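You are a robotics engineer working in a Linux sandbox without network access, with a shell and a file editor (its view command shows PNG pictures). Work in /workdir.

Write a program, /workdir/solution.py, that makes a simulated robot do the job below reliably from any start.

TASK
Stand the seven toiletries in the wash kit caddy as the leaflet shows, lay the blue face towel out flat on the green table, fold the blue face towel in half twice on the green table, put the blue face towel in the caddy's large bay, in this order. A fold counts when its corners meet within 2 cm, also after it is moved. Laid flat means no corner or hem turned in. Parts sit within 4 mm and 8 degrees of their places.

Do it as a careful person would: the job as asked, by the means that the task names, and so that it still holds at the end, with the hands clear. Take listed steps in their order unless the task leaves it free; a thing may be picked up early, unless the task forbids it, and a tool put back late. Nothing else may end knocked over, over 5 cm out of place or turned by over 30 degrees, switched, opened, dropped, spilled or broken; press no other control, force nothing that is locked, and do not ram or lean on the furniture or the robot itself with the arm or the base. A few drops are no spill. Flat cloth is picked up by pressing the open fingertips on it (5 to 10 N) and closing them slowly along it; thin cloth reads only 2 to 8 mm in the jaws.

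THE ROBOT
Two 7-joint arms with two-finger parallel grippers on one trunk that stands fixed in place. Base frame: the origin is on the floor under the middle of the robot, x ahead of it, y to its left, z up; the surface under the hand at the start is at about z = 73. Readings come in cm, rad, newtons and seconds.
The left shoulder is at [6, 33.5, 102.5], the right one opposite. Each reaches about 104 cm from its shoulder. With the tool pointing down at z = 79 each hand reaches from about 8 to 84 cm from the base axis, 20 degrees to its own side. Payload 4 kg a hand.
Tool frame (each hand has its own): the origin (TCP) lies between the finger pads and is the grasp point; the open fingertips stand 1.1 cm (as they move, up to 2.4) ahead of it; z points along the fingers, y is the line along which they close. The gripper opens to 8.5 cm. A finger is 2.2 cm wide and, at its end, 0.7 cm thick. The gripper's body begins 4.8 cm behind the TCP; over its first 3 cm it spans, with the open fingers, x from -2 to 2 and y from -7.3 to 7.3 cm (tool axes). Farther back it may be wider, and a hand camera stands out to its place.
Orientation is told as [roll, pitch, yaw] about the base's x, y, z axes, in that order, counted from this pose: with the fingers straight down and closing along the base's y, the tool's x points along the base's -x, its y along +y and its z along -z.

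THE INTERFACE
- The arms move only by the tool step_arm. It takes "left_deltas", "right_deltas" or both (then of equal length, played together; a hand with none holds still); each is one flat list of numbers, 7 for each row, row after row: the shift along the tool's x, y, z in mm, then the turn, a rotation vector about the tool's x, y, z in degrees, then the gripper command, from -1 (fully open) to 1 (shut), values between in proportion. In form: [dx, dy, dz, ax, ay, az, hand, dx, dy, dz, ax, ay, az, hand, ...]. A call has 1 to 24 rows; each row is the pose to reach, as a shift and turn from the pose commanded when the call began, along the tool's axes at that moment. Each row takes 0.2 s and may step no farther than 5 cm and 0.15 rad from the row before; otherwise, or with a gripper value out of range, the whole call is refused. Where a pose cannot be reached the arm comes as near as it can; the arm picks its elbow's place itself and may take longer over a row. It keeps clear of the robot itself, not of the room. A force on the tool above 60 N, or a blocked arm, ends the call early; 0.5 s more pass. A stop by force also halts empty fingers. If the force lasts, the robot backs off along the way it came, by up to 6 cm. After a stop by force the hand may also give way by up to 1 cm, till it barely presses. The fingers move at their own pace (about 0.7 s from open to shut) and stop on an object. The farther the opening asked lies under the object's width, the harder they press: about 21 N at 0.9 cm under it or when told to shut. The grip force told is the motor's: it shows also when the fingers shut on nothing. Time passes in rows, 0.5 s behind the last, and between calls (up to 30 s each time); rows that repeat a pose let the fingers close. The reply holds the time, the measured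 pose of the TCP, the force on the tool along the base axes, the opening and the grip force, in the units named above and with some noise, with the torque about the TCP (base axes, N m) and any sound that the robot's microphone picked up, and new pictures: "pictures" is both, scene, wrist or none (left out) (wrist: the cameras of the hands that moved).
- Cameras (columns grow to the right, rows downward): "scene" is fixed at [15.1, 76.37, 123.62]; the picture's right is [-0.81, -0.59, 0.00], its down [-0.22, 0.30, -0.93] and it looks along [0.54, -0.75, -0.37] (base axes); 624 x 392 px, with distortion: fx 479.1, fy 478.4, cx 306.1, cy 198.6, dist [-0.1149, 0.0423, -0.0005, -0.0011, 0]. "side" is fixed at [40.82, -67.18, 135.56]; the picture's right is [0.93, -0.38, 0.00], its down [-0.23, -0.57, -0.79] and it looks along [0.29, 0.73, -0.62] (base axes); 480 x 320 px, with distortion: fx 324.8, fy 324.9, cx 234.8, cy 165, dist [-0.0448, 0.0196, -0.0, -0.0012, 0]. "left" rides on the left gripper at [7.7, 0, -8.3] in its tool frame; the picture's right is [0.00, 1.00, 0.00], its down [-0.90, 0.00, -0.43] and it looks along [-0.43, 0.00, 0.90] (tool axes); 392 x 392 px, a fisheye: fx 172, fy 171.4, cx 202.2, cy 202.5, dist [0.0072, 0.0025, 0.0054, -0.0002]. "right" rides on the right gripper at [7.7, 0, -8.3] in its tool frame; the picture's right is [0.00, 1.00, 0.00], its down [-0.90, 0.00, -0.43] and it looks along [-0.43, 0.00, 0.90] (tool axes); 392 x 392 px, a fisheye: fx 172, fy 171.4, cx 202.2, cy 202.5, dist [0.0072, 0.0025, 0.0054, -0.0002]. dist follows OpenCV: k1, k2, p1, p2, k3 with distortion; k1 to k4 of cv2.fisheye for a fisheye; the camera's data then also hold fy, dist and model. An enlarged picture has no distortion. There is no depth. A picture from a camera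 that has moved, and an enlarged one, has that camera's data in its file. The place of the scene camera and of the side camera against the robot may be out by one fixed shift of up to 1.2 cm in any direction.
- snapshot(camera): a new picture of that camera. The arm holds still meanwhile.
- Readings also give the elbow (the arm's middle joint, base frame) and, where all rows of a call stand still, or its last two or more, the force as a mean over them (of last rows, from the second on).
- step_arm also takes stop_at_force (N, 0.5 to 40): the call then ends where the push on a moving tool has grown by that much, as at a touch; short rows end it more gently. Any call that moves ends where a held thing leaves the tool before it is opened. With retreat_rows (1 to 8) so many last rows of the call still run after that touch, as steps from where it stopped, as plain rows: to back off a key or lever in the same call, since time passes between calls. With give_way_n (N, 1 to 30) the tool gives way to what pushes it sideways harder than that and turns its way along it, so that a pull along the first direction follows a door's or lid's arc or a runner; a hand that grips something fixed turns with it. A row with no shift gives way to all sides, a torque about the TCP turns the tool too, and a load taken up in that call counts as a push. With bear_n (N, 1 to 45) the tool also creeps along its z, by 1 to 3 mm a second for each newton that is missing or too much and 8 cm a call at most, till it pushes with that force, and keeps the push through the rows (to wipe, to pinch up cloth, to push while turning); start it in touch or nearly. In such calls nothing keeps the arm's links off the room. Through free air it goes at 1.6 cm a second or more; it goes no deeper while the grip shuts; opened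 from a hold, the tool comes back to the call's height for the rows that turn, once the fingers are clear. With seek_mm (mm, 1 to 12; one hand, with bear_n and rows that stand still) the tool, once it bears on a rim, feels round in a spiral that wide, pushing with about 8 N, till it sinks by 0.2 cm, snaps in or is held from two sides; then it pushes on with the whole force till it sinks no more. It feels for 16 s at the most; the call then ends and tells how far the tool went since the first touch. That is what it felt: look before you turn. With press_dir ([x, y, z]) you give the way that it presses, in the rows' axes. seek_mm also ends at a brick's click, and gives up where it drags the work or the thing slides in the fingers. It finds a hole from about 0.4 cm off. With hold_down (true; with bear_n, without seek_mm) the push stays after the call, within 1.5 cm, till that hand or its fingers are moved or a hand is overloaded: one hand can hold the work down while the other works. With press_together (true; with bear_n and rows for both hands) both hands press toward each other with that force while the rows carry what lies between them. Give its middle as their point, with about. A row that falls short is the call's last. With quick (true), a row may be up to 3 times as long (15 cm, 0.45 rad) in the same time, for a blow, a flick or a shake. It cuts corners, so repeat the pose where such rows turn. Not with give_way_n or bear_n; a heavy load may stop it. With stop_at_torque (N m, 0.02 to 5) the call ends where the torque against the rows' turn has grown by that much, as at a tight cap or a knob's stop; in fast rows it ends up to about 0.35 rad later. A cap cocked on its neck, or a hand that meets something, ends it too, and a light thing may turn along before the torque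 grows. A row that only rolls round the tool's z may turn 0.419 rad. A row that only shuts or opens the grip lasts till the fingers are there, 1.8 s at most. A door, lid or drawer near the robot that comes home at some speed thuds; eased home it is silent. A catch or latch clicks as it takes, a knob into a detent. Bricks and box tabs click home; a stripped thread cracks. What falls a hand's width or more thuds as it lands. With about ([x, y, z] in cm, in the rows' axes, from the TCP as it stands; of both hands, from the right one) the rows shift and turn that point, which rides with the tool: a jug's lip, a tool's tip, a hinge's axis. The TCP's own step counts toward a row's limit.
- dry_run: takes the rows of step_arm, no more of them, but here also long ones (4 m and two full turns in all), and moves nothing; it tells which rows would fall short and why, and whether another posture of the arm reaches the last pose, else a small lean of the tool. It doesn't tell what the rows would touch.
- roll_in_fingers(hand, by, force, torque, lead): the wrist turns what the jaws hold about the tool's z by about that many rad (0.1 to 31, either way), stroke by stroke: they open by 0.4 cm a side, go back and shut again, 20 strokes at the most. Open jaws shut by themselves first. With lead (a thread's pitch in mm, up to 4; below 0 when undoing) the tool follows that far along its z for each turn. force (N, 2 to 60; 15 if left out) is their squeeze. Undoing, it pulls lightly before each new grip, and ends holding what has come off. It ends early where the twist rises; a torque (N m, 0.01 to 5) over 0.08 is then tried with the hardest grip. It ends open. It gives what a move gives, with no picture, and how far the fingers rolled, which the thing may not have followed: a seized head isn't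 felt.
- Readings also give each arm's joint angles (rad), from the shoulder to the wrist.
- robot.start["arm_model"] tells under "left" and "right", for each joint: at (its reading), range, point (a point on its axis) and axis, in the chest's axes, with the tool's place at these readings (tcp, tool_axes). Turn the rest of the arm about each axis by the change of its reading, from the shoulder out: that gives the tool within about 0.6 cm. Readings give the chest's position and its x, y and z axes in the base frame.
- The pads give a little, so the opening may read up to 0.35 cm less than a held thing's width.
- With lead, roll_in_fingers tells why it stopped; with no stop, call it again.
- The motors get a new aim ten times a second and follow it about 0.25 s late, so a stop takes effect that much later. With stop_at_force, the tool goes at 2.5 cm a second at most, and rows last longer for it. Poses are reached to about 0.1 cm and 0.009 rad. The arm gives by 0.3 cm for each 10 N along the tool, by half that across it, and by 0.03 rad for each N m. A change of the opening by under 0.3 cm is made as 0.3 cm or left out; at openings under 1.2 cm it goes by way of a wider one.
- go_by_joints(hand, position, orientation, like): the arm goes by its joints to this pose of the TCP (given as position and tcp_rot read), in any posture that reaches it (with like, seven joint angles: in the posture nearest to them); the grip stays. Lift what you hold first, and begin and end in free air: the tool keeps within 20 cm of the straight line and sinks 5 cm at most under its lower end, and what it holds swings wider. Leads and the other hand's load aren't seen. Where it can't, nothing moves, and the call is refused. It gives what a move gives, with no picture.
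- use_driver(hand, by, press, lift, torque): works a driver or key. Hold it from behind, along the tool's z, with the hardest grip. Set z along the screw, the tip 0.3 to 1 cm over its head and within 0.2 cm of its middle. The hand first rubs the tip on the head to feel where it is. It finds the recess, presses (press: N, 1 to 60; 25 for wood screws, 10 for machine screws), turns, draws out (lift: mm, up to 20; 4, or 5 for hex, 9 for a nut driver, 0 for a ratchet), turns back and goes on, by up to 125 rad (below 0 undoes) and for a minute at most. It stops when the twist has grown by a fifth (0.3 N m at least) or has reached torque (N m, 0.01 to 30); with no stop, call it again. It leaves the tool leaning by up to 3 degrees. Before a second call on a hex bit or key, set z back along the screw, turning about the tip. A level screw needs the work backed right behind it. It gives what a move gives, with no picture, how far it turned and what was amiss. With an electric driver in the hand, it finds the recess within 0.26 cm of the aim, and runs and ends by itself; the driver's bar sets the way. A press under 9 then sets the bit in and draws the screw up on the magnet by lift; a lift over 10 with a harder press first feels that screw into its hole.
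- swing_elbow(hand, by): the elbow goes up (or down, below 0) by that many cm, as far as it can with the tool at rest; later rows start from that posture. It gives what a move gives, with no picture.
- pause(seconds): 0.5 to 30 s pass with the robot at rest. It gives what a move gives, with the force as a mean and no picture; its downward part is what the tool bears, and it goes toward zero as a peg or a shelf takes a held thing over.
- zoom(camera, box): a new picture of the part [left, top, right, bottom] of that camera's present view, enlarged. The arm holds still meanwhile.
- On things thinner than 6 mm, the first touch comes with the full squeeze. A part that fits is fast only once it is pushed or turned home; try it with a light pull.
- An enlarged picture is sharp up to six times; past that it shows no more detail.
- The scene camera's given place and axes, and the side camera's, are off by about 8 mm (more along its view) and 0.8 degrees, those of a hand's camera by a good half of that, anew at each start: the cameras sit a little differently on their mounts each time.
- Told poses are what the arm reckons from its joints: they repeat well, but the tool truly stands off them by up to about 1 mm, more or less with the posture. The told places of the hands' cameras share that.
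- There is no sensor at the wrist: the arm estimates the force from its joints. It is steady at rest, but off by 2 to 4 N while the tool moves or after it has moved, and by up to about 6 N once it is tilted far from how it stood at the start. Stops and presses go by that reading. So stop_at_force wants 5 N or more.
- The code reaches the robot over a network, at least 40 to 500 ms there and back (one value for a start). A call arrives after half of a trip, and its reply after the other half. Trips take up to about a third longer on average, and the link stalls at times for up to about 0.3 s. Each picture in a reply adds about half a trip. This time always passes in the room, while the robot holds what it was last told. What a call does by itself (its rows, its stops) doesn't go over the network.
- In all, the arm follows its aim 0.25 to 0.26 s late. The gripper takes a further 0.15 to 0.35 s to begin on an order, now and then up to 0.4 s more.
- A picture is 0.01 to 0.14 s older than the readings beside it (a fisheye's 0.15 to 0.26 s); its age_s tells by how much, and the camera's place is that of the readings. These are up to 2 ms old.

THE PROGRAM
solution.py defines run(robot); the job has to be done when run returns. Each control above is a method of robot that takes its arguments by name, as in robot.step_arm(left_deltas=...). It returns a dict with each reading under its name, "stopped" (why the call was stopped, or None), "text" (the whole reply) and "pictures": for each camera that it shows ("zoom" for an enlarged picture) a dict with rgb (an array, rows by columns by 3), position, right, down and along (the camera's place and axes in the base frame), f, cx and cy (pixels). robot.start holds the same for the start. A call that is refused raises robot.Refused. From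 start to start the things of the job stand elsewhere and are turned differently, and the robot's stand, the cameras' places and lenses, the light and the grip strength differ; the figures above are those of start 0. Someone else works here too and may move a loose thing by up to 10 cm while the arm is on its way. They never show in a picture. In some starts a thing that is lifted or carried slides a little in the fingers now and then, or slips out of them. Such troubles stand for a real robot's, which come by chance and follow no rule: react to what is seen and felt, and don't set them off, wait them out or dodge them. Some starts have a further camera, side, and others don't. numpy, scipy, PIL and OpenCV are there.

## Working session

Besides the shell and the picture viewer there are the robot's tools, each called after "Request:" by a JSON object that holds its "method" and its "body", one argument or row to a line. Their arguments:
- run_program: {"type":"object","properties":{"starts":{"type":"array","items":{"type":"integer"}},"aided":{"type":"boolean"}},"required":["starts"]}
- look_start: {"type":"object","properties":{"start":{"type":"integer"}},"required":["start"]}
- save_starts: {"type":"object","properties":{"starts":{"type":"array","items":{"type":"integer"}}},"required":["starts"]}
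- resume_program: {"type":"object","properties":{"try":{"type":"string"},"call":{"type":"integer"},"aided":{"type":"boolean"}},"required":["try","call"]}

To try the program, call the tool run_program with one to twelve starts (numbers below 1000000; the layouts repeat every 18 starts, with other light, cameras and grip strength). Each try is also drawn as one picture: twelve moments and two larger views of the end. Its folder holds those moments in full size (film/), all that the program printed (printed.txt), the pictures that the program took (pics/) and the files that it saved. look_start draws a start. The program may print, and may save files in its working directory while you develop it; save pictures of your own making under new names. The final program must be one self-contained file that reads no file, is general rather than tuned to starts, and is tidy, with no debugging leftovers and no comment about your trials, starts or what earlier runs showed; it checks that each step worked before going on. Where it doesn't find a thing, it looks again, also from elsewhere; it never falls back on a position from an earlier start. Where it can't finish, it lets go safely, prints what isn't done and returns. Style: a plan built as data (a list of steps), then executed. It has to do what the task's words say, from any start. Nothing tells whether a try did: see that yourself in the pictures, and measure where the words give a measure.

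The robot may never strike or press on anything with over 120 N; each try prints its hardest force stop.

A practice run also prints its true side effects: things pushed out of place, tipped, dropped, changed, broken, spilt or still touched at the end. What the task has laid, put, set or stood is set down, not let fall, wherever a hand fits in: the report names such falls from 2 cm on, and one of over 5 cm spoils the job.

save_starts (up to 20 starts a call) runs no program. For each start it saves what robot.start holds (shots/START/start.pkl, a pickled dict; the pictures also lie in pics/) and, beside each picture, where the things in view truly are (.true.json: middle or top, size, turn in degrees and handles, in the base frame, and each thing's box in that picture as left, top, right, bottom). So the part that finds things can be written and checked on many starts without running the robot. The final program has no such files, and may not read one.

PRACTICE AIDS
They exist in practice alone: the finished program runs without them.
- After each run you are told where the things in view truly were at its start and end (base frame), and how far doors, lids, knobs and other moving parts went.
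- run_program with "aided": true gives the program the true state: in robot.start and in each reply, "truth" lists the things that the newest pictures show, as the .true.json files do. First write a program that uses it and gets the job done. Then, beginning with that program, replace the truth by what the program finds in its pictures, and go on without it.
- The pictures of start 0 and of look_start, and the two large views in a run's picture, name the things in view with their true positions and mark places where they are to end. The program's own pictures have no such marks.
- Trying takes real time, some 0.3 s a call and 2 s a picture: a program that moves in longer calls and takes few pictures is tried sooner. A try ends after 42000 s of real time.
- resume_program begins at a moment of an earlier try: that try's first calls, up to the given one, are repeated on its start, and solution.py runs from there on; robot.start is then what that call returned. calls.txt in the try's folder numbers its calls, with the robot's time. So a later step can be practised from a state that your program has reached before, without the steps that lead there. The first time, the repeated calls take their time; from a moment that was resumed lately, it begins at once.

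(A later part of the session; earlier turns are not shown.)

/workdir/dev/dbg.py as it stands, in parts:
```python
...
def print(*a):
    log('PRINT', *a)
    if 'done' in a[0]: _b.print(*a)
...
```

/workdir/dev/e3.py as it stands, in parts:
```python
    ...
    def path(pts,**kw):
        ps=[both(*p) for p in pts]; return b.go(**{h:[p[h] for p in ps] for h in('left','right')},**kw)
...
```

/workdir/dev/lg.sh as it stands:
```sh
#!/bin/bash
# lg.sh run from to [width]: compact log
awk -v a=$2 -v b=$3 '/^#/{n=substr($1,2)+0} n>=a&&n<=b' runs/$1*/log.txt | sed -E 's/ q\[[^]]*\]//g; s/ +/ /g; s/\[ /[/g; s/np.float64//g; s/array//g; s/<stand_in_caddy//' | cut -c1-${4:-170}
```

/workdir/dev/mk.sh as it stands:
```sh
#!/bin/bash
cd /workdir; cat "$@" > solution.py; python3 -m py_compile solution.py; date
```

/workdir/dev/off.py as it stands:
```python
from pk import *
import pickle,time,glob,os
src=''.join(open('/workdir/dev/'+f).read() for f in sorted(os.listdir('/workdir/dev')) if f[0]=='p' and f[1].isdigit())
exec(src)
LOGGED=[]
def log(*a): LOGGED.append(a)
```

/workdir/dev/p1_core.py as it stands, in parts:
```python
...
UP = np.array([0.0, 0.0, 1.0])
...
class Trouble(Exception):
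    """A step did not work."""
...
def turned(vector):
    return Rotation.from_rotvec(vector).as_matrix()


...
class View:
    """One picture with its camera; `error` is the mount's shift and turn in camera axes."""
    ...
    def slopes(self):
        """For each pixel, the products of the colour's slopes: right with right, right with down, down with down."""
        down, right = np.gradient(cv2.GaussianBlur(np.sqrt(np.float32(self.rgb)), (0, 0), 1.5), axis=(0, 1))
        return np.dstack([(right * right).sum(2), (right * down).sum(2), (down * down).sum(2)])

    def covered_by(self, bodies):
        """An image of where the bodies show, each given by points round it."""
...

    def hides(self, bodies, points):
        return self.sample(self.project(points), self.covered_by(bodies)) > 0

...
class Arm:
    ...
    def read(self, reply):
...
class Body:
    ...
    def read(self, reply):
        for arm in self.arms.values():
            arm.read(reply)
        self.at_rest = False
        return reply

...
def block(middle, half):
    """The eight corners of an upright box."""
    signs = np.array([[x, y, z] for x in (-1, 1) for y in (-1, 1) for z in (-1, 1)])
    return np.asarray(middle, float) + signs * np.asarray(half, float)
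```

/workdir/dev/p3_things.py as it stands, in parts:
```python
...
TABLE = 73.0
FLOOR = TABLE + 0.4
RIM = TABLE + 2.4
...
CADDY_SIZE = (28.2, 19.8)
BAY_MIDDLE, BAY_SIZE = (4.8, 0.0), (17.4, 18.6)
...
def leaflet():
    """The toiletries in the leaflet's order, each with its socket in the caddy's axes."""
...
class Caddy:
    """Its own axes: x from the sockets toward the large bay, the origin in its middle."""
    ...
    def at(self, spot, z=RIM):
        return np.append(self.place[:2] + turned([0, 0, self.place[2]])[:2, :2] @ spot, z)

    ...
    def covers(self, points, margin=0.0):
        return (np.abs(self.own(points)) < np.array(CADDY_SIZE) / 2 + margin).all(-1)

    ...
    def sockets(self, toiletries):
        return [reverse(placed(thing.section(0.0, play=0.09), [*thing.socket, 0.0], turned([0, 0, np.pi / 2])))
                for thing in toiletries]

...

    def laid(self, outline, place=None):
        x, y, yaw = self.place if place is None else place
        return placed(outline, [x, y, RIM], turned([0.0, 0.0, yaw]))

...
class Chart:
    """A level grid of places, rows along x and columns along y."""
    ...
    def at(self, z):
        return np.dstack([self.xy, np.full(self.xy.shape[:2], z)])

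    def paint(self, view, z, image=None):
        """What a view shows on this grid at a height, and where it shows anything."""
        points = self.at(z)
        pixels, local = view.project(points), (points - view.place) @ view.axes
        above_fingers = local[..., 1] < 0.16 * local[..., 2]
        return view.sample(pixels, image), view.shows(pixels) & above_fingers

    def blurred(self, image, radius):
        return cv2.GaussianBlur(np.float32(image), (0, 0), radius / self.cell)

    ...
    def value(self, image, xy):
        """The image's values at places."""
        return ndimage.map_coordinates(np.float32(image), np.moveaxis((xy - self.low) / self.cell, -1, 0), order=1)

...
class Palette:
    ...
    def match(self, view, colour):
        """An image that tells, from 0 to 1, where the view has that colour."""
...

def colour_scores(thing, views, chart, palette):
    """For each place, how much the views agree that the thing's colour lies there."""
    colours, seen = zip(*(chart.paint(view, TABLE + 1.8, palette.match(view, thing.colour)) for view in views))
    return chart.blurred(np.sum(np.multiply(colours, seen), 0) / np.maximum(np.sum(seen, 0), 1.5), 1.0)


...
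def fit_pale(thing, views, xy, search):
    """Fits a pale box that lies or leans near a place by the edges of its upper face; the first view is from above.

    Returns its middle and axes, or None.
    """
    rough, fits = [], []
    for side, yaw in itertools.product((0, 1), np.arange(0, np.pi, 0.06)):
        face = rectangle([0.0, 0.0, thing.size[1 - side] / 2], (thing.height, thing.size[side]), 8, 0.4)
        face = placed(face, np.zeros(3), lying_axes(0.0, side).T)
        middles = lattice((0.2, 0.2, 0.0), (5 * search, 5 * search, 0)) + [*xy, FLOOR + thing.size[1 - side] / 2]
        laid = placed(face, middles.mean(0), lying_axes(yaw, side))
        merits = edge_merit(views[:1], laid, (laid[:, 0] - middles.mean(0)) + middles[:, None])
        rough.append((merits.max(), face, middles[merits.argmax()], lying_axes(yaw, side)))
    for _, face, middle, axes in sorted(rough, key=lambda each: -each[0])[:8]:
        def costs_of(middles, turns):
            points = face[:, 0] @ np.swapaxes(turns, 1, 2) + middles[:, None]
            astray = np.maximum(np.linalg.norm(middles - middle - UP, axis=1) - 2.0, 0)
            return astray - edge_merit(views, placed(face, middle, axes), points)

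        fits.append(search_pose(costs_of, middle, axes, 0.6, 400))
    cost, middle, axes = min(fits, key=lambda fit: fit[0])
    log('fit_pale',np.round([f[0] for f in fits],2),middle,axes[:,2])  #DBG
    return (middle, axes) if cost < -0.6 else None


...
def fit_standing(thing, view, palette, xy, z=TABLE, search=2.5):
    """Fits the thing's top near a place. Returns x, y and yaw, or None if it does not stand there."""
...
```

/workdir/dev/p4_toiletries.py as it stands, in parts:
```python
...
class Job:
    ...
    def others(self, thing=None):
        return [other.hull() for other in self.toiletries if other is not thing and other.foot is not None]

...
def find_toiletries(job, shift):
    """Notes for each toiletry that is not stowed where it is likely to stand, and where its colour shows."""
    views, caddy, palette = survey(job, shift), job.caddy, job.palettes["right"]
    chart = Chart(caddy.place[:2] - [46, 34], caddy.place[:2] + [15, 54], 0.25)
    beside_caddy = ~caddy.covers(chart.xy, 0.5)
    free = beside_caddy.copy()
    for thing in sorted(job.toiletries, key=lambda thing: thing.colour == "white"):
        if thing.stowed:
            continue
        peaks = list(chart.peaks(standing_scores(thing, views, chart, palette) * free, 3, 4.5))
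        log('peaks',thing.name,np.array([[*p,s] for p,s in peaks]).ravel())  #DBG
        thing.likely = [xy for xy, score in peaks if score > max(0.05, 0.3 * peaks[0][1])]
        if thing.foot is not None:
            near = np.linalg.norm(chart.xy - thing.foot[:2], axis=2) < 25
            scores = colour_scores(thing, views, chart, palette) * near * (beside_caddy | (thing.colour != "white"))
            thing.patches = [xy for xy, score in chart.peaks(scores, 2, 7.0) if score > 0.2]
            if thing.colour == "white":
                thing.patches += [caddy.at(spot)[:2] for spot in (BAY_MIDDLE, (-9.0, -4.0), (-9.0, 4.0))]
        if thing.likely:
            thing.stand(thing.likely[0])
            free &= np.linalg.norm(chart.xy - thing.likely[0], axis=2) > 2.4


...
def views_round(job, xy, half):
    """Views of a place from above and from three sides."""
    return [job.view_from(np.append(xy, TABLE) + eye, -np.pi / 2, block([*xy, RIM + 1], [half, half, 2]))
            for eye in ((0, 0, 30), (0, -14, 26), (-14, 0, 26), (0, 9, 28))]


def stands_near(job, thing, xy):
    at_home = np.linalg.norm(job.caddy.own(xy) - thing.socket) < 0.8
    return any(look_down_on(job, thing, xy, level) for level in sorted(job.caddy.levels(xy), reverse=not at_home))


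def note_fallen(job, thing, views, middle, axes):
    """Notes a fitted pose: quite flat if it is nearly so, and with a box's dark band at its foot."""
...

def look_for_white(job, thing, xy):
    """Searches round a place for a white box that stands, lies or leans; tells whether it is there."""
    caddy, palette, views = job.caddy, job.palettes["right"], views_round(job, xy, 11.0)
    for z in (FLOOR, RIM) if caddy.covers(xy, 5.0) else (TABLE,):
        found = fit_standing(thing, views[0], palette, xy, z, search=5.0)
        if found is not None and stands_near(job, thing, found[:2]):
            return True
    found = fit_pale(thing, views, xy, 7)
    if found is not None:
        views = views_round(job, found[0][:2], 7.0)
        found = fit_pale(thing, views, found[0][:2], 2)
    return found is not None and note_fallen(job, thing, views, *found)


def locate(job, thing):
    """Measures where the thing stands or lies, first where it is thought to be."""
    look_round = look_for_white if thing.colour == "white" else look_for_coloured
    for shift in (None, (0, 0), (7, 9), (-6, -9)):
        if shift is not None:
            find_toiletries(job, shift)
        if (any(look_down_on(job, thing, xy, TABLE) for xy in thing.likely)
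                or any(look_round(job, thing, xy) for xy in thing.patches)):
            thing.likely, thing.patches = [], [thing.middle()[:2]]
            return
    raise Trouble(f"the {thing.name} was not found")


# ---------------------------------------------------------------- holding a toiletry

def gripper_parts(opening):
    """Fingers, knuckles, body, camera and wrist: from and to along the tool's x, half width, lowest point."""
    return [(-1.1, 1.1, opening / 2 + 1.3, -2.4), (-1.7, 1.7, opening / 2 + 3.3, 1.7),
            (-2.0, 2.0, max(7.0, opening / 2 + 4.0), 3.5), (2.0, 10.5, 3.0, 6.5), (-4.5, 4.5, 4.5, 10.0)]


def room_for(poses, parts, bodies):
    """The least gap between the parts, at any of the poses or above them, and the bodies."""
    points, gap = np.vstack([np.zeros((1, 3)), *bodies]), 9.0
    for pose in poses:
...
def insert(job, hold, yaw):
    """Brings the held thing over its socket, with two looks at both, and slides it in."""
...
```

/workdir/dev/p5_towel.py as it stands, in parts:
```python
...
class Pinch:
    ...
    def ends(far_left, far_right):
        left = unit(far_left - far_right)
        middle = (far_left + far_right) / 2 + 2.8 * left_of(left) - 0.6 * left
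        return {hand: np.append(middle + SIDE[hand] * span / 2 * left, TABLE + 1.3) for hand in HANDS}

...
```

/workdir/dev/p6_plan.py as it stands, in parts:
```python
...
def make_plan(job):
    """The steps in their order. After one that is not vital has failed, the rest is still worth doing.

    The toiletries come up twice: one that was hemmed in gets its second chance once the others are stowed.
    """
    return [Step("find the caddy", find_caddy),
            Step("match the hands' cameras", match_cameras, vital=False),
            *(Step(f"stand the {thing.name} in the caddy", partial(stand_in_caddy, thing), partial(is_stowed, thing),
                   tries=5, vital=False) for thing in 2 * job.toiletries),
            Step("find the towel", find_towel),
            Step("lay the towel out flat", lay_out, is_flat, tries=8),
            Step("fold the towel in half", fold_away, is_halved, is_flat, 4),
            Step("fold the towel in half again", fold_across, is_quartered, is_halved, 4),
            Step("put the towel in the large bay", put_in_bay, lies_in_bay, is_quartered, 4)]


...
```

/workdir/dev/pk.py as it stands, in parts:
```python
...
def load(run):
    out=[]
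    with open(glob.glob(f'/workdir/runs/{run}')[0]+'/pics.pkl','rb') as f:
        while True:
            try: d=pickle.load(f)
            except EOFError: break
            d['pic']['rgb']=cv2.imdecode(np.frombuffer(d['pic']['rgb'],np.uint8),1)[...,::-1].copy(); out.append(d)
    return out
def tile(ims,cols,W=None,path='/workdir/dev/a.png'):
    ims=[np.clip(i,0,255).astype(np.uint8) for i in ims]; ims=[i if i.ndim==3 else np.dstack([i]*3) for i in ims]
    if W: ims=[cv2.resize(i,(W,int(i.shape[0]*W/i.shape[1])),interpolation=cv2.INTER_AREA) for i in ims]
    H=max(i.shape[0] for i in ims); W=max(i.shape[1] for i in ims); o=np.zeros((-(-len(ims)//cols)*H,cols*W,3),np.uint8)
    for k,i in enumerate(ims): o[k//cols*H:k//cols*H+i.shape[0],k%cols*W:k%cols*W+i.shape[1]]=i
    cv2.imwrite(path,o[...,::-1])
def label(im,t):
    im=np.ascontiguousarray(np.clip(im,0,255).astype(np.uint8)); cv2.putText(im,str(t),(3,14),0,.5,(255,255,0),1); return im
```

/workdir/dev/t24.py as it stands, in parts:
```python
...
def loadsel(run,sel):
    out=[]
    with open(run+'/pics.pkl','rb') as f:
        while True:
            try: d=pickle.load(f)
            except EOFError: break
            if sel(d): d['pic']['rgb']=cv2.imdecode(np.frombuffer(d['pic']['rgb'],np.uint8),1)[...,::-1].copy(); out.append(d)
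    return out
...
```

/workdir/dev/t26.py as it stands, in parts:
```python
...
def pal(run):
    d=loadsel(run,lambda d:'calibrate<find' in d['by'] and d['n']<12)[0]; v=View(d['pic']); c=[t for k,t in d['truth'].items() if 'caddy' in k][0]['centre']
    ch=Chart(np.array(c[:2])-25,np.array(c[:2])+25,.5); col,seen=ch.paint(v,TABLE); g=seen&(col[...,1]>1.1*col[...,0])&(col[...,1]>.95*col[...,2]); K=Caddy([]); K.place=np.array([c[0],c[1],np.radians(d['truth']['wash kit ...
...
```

```bash
cd /workdir && cat > dev/t36.py <<'EOF'
from t24 import *
import multiprocessing as mp
data=pickle.load(open('/workdir/dev/talc.pkl','rb'))
thing=leaflet()[5]
def one(a):
    run,gain,G=a
    vs=[View(d['pic'],d['err']['right']) for d in G]; T=G[-1]['truth']['talc box']; c=np.array(T['centre']); wide=vs[0].focal[0]<450
    xy=vs[0].place[:2]; off=np.abs(xy-c[:2]).max()
    f=fit_pale(thing,vs,xy,7 if wide else 2); L=LOGGED[-1]; e=np.linalg.norm(L[2]-c)
    return f"{run}/{G[0]['n']}{'W' if wide else 'n'} t{T['tilt']} off{off:.0f} {L[1].min():.2f} e{e:.1f}{'*' if e>.5 and off<(7 if wide else 2) and T['tilt']>20 else ''}"
with mp.Pool(2) as P: print(' | '.join(P.map(one,data)))
EOF
cd dev && OMP_NUM_THREADS=1 timeout 570 python3 t36.py
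```

```text
270/237W t43 off3 -0.66 e3.9* | 270/271W t44 off2 -0.67 e4.3* | 270/407W t58 off7 -0.63 e4.8* | 270/420n t58 off3 -0.59 e1.7 | 270/452W t58 off2 -0.61 e1.9* | 270/466n t58 off1 -0.57 e1.7* | 270/480W t58 off7 -0.66 e6.1 | 270/519W t58 off6 -0.56 e15.1* | 270/533n t58 off10 -0.54 e14.8 | 270/607n t58 off5 -0.51 e4.4 | 270/621W t58 off14 -0.75 e23.1 | 270/635n t58 off19 -0.67 e20.9 | 271/231W t109 off4 -0.73 e0.1 | 271/245n t109 off1 -0.68 e0.1 | 271/265W t90 off2 -0.78 e0.2 | 271/278n t90 off1 -0.79 e0.1 | 271/331W t90 off2 -0.81 e0.1 | 271/379W t90 off1 -0.74 e7.7* | 271/396n t90 off6 -0.80 e6.9 | 271/441n t90 off7 -0.73 e7.0 | 271/461W t90 off8 -0.66 e13.6 | 271/494W t90 off5 -0.71 e7.3* | 271/576W t90 off23 -0.74 e27.6 | 271/593n t90 off30 -0.63 e29.9 | 272/228W t0 off2 -0.69 e8.4 | 273/291W t0 off0 -0.64 e5.0 | 273/328W t69 off1 -0.83 e0.1 | 273/368W t90 off1 -0.69 e0.1 | 273/396W t90 off6 -0.65 e11.6* | 273/428W t90 off10 -0.77 e8.3 | 273/442W t90 off29 -0.76 e26.9 | 273/455n t90 off27 -0.78 e27.4 | 273/908W t90 off29 -0.80 e27.0 | 274/234W t0 off5 -0.71 e11.0 | 274/269W t0 off1 -0.65 e3.5 | 275/235W t0 off1 -0.58 e4.0 | 275/272W t90 off5 -0.85 e0.0 | 275/289n t90 off1 -0.85 e0.1 | 275/315W t90 off1 -0.72 e0.1 | 275/353W t0 off1 -0.69 e3.7 | 276/228W t0 off0 -0.69 e7.0 | 277/261W t90 off5 -0.83 e0.2 | 277/275n t90 off0 -0.79 e0.2 | 277/298W t90 off0 -0.68 e8.2* | 277/312n t90 off7 -0.74 e8.6 | 278/236W t90 off7 -0.86 e0.1 | 278/253n t90 off0 -0.81 e0.1 | 278/281W t90 off0 -0.72 e0.1 | 278/320W t0 off0 -0.70 e8.5 | 278/334n t0 off6 -0.63 e8.1 | 278/348W t0 off10 -0.64 e17.8 | 278/361n t0 off17 -0.58 e17.3 | 278/393W t0 off10 -0.55 e16.1 | 278/406W t0 off24 -0.75 e30.0 | 278/423n t0 off30 -0.78 e30.1 | 278/487n t0 off30 -0.75 e29.8 | 279/253W t43 off2 -0.63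 e4.1* | 279/266n t43 off3 -0.57 e3.7 | 279/388W t42 off24 -0.73 e30.3 | 279/405n t42 off29 -0.63 e32.7 | 279/439n t42 off26 -0.74 e29.4 | 279/596n t42 off26 -0.67 e32.3 | 280/272W t69 off2 -0.69 e0.1 | 280/285n t69 off0 -0.70 e0.1 | 280/625W t90 off0 -0.64 e0.2 | 280/658W t62 off8 -0.64 e7.0 | 280/672n t62 off6 -0.60 e4.0 | 280/694W t63 off6 -0.67 e6.4* | 280/707n t63 off6 -0.65 e6.4 | 281/233W t64 off3 -0.72 e0.1 | 281/247n t64 off0 -0.55 e2.5* | 281/308W t64 off16 -0.67 e22.6 | 281/322n t64 off22 -0.63 e22.0 | 281/3203n t64 off24 -0.66 e22.4
```

```bash
cd /workdir; dev/lg.sh 018_start278 316 336 120 | grep -v -E "step (go|rise)|go_b" | head -24; python3 - <<'EOF'
import sys; sys.path.insert(0,'dev')
from t24 import *
data=pickle.load(open('/workdir/dev/talc.pkl','rb'))
ims=[]
for run,gain,G in data:
    if (run,G[0]['n']) in (('278',320),('271',379),('277',298)): ims+=[label(d['pic']['rgb'],f"{run} {d['n']}") for d in G]
tile(ims,4)
EOF
```

```text
#320 544s zoom views_round<look_for_white<locate<attempt<execute
#323 547s zoom views_round<look_for_white<locate<attempt<execute
#326 551s zoom views_round<look_for_white<locate<attempt<execute
#330 556s zoom views_round<look_for_white<locate<attempt<execute
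fit_standing talc box [68.26 -32.26 0.02] 0.47
fit_standing talc box [68.53 -31.07 1.51] 0.41
fit_pale [-0.69 -0.67 -0.68 -0.66 -0.67 -0.7 -0.66 -0.69] [58.43 -34.17 74.57] [-0.98 0.19 0.06]
#334 567s zoom views_round<look_for_white<locate<attempt<execute
```

View /workdir/dev/a.png

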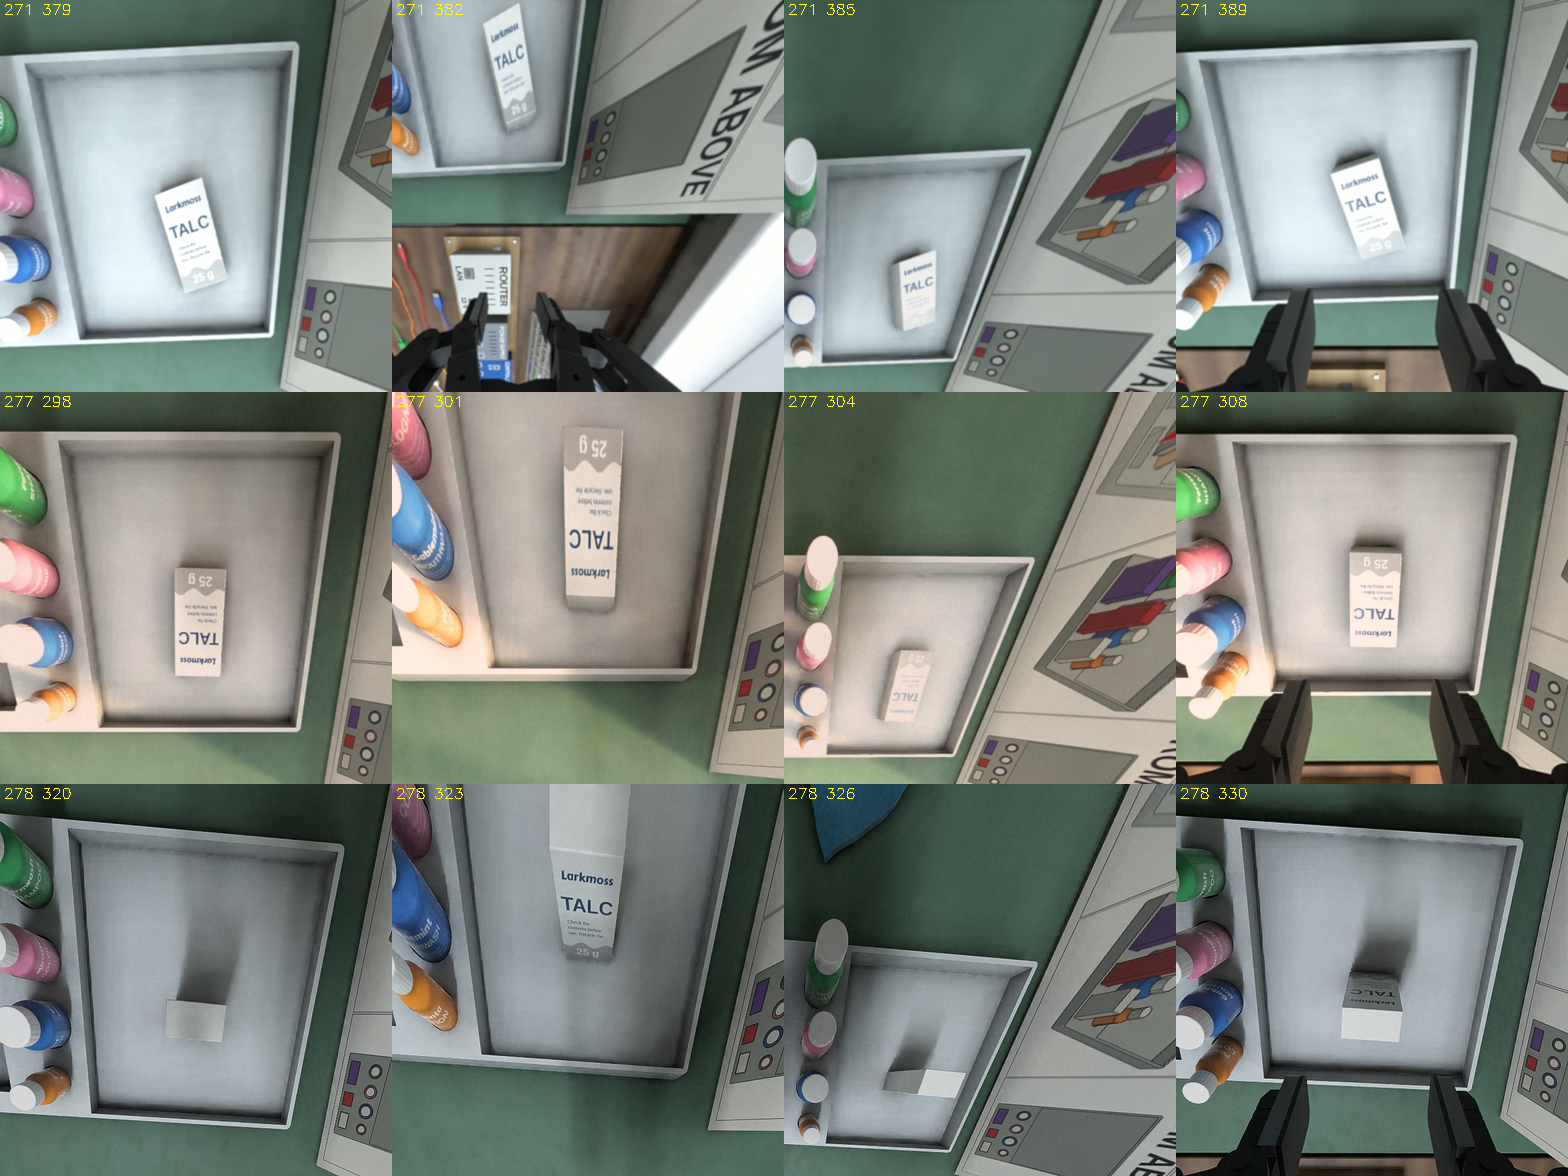

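```bash
cd /workdir && python3 - <<'EOF'
p='dev/p1_core.py'; s=open(p).read()
s=s.replace('''    def hides(self, bodies, points):''','''    def mute(self, bodies):
        """Makes the slopes where known bodies show count neither for nor against an edge."""
        self.slopes[self.covered_by(bodies) > 0] = (0.04, 0.0, 0.04)

    def hides(self, bodies, points):''')
open(p,'w').write(s)
p='dev/p3_things.py'; s=open(p).read()
s=s.replace('''    def laid(self, outline, place=None):''','''    def creases(self):
        """Its sockets, and the upper and lower edges of its walls, each as the points at its ends."""
        frames = [block([*middle, 0.0], [size[0] / 2, size[1] / 2, 0.0])[[0, 2, 6, 4, 0]] - depth * UP
                  for middle, size, deep in (((0, 0), CADDY_SIZE, 2.4), (BAY_MIDDLE, BAY_SIZE, 2.0)) for depth in (0, deep)]
        parts = [frame[k:k + 2] for frame in frames for k in range(4)] + [rim[:, 0] for rim in self.sockets(self.toiletries)]
        return [part @ turned([0, 0, self.place[2]]).T + self.at((0.0, 0.0)) for part in parts]

    def laid(self, outline, place=None):''')
s=s.replace('''def colour_scores(thing, views, chart, palette):
    """For each place, how much the views agree that the thing's colour lies there."""
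    colours, seen = zip(*(chart.paint(view, TABLE + 1.8, palette.match(view, thing.colour)) for view in views))''','''def colour_scores(colour, views, chart, palette):
    """For each place, how much the views agree that something of a colour lies there."""
    colours, seen = zip(*(chart.paint(view, TABLE + 1.8, palette.match(view, colour)) for view in views))''')
open(p,'w').write(s)
p='dev/p4_toiletries.py'; s=open(p).read()
s=s.replace("colour_scores(thing, views","colour_scores(thing.colour, views")
open(p,'w').write(s)
EOF
cat > dev/t36.py <<'EOF'
from t24 import *
from t26 import others
import multiprocessing as mp
data=pickle.load(open('/workdir/dev/talc.pkl','rb'))
thing=leaflet()[5]
def one(a):
    run,gain,G=a
    vs=[View(d['pic'],d['err']['right']) for d in G]; T=G[-1]['truth']['talc box']; c=np.array(T['centre']); wide=vs[0].focal[0]<450
    xy=vs[0].place[:2]; off=np.abs(xy-c[:2]).max()
    if off>15: return ''
    K=Caddy(leaflet()); C=G[-1]['truth']['wash kit caddy']; K.place=np.array([*C['centre'][:2],np.radians(C['yaw']+90)])
    for v in vs: v.mute(K.creases()+others(G[-1],'talc box'))
    f=fit_pale(thing,vs,xy,7 if wide else 2); L=LOGGED[-1]; e=np.linalg.norm(L[2]-c)
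    return f"{run}/{G[0]['n']}{'W' if wide else 'n'} t{T['tilt']} {-L[1].min():.2f} {'ok' if e<.5 else 'MISS' if off<(7 if wide else 2) and T['tilt']>20 else 'x'} |"
with mp.Pool(2) as P: print(' '.join(P.map(one,data)))
EOF
cd dev && OMP_NUM_THREADS=1 timeout 570 python3 t36.py
```

```text
270/237W t43 0.53 MISS | 270/271W t44 0.51 MISS | 270/407W t58 0.52 MISS | 270/420n t58 0.50 x | 270/452W t58 0.61 MISS | 270/466n t58 0.52 MISS | 270/480W t58 0.63 x | 270/519W t58 0.66 MISS | 270/533n t58 0.54 x | 270/607n t58 0.46 x | 270/621W t58 0.48 x |  271/231W t109 0.63 ok | 271/245n t109 0.59 ok | 271/265W t90 0.75 ok | 271/278n t90 0.75 ok | 271/331W t90 0.77 ok | 271/379W t90 0.67 ok | 271/396n t90 0.68 x | 271/441n t90 0.49 x | 271/461W t90 0.58 x | 271/494W t90 0.66 ok |   272/228W t0 0.54 x | 273/291W t0 0.42 x | 273/328W t69 0.67 ok | 273/368W t90 0.69 ok | 273/396W t90 0.60 ok | 273/428W t90 0.66 x |    274/234W t0 0.50 x | 274/269W t0 0.42 x | 275/235W t0 0.43 x | 275/272W t90 0.82 ok | 275/289n t90 0.85 ok | 275/315W t90 0.71 ok | 275/353W t0 0.43 x | 276/228W t0 0.44 x | 277/261W t90 0.83 ok | 277/275n t90 0.79 ok | 277/298W t90 0.66 ok | 277/312n t90 0.66 x | 278/236W t90 0.86 ok | 278/253n t90 0.81 ok | 278/281W t90 0.72 ok | 278/320W t0 0.49 x | 278/334n t0 0.52 x | 278/348W t0 0.43 x |  278/393W t0 0.53 x |    279/253W t43 0.50 MISS | 279/266n t43 0.49 x |     280/272W t69 0.48 ok | 280/285n t69 0.52 ok | 280/625W t90 0.45 MISS | 280/658W t62 0.53 x | 280/672n t62 0.47 x | 280/694W t63 0.79 ok | 280/707n t63 0.46 x | 281/233W t64 0.55 ok | 281/247n t64 0.57 ok |   
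```

```bash
cd /workdir && python3 - <<'EOF'
p='dev/p3_things.py'; s=open(p).read()
s=s.replace("if cost < -0.6 else None","if cost < -0.54 else None")
open(p,'w').write(s)
p='dev/p4_toiletries.py'; s=open(p).read()
a=s.index('def look_for_white('); b=s.index('# ---------------------------------------------------------------- holding a toiletry')
s=s[:a]+'''def look_for_white(job, thing, xy):
    """Searches round a place for a white box that stands, lies or leans; tells whether it is there."""
    caddy, palette = job.caddy, job.palettes["right"]
    if stands_near(job, thing, xy):
        return True
    views = views_round(job, xy, 11.0)
    for z in (FLOOR, RIM) if caddy.covers(xy, 5.0) else (TABLE,):
        found = fit_standing(thing, views[0], palette, xy, z, search=5.0)
        if found is not None and stands_near(job, thing, found[:2]):
            return True
    for search in (7, 4):
        for view in views:
            view.mute(caddy.creases() + job.others(thing))
        found = fit_pale(thing, views, xy, search)
        if found is None:
            return False
        if np.linalg.norm(found[0][:2] - xy) < 2.5:
            return note_fallen(job, thing, views, *found)
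        xy = found[0][:2]
        views = views_round(job, xy, 9.0)
    return False


def locate(job, thing):
    """Measures where the thing stands or lies, first where it is thought to be."""
    look_round = look_for_white if thing.colour == "white" else look_for_coloured
    for shift in (None, (0, 0), (7, 9), (-6, -9)):
        if shift is not None:
            find_toiletries(job, shift)
        for places, look in ((thing.likely, partial(look_down_on, z=TABLE)), (thing.patches, look_round)):
            while places:
                if look(job, thing, places.pop(0)):
                    thing.likely, thing.patches = [], [thing.middle()[:2]]
                    return
    raise Trouble(f"the {thing.name} was not found")


'''+s[b:]
s=s.replace('''    beside_caddy = ~caddy.covers(chart.xy, 0.5)
    free = beside_caddy.copy()
''','''    on_table = chart.blurred(colour_scores("table", views, chart, palette), 3.0) > 0.12
    beside_caddy = on_table & ~caddy.covers(chart.xy, 0.5)
    free = beside_caddy.copy()
''')
s=s.replace('''            scores = colour_scores(thing.colour, views, chart, palette) * near * (beside_caddy | (thing.colour != "white"))
''','''            near &= beside_caddy | caddy.covers(chart.xy, 0.5) & (thing.colour != "white")
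            scores = colour_scores(thing.colour, views, chart, palette) * near
''')
open(p,'w').write(s)
EOF
cat > dev/t38.py <<'EOF'
from t24 import *
from t26 import pal
res=[]
for run in sorted(glob.glob('/workdir/runs/01[678]_*')):
    D=loadsel(run,lambda d:d['kind']=='zoom' and d['n']<80 and 'survey' in d['by'])[:3]
    P=pal(run); vs=[View(d['pic'],d['err']['right']) for d in D]; T=D[-1]['truth']; c=np.array(T['wash kit caddy']['centre'][:2])
    ch=Chart(c-[46,34],c+[15,54],.25); g=ch.blurred(colour_scores('table',vs,ch,P),3.0)
    v=[float(ch.value(g,np.array([t['centre'][:2]]))[0]) for k,t in T.items() if k.endswith(('box','bottle'))]
    tt=np.array(T['green table'].get('top',T['green table'].get('centre'))[:2])
    res.append(f"{run[-3:]} {min(v):.2f}/{ch.value(g,np.array([[tt[0]-42,c[1]]]))[0]:.2f}")
print(' '.join(res))
EOF
cd dev && timeout 570 python3 t38.py
```

```text
246 0.59/0.01 247 0.38/0.01 248 0.44/0.01 249 0.50/0.01 250 0.59/0.01 251 0.49/0.01 252 0.45/0.01 253 0.43/0.01 254 0.56/0.01 255 0.31/0.01 256 0.49/0.01 257 0.49/0.01 258 0.23/0.01 259 0.46/0.01 260 0.47/0.00 261 0.41/0.01 262 0.48/0.01 263 0.49/0.01 264 0.58/0.01 265 0.38/0.01 266 0.45/0.01 267 0.53/0.01 268 0.52/0.01 269 0.48/0.01 270 0.46/0.01 271 0.42/0.01 272 0.54/0.01 273 0.28/0.01 274 0.46/0.01 275 0.48/0.01 276 0.35/0.01 277 0.47/0.01 278 0.48/0.00 279 0.39/0.01 280 0.52/0.01 281 0.39/0.01
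```

```bash
cd /workdir && sed -i 's/chart, palette), 3.0) > 0.12/chart, palette), 3.0) > 0.08/' dev/p4_toiletries.py && sed -i 's/tries=5, vital=False) for thing in 2/tries=4, vital=False) for thing in 2/' dev/p6_plan.py && dev/mk.sh dev/p[1-6]_*.py dev/dbg.py; python3 dev/lint.py solution.py; cat dev/tc.py
```

```text
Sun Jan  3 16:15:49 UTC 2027
undefined self in top
# carry: corners relative to their mean, in the towel's frame before and the caddy's frame after: tc.py run [-h]
import sys,glob,re,numpy as np
def nums(s): return np.array([float(x) for x in re.findall(r'-?\d+\.?\d*',s)])
def f(a): return ','.join(f'{x:4.1f}' for x in a)
for r in sorted(glob.glob('/workdir/runs/'+sys.argv[1]+'*')):
    s=int(r.split('start')[1]); P0=None; var=''; g=''
    for l in open(r+'/log.txt'):
        if l.startswith('VARIANT'): var+=l[8:].strip().replace(' ','=')+' '
        if l.startswith('GRIPS'): g=l[6:].strip()
        if not l.startswith('TOWEL'): continue
        m=re.search(r'c2 \[(.*?)\] d0 \[(.*?)\] d1 \[(.*?)\] d3 \[(.*?)\] top (\S+) open (\S+).*hands \[(.*?)\] \[(.*?)\]',l); c2,d0,d1,d3,hl,hr=[nums(m[i]) for i in (1,2,3,4,7,8)]
        if 'fold_away' in l or 'lay_out' in l:
            a=np.arctan2(d3[1],d3[0])-np.pi/2; R=np.array([[np.cos(a),np.sin(a),0],[-np.sin(a),np.cos(a),0],[0,0,1]]); continue
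        P=np.array([0*d1,d1,d0,d3]); M=P.mean(0); H=np.linalg.norm(P[:,None,:2]-P[None,:,:2],axis=2).max()
        if 'fold_across' in l and 'hang' not in l: P0=(P-M)@R.T; print('==',s,'F2 ',' | '.join(f(p) for p in P0),f'max {H:.1f}'); var=''
        elif ('put_in' in l or 'lies_in' in l) and P0 is not None:
            if 'hang' in l:
                if '-h' in sys.argv: print('       hang',' | '.join(f(p) for p in P-M),'hand',f(hr-M))
            else: print('       BAY',' | '.join(f(p) for p in P-M),f'max {H:.1f}',g,var,'\n       chg',' | '.join(f(p[:2])+'     ' for p in P-M-P0)); var=''
```

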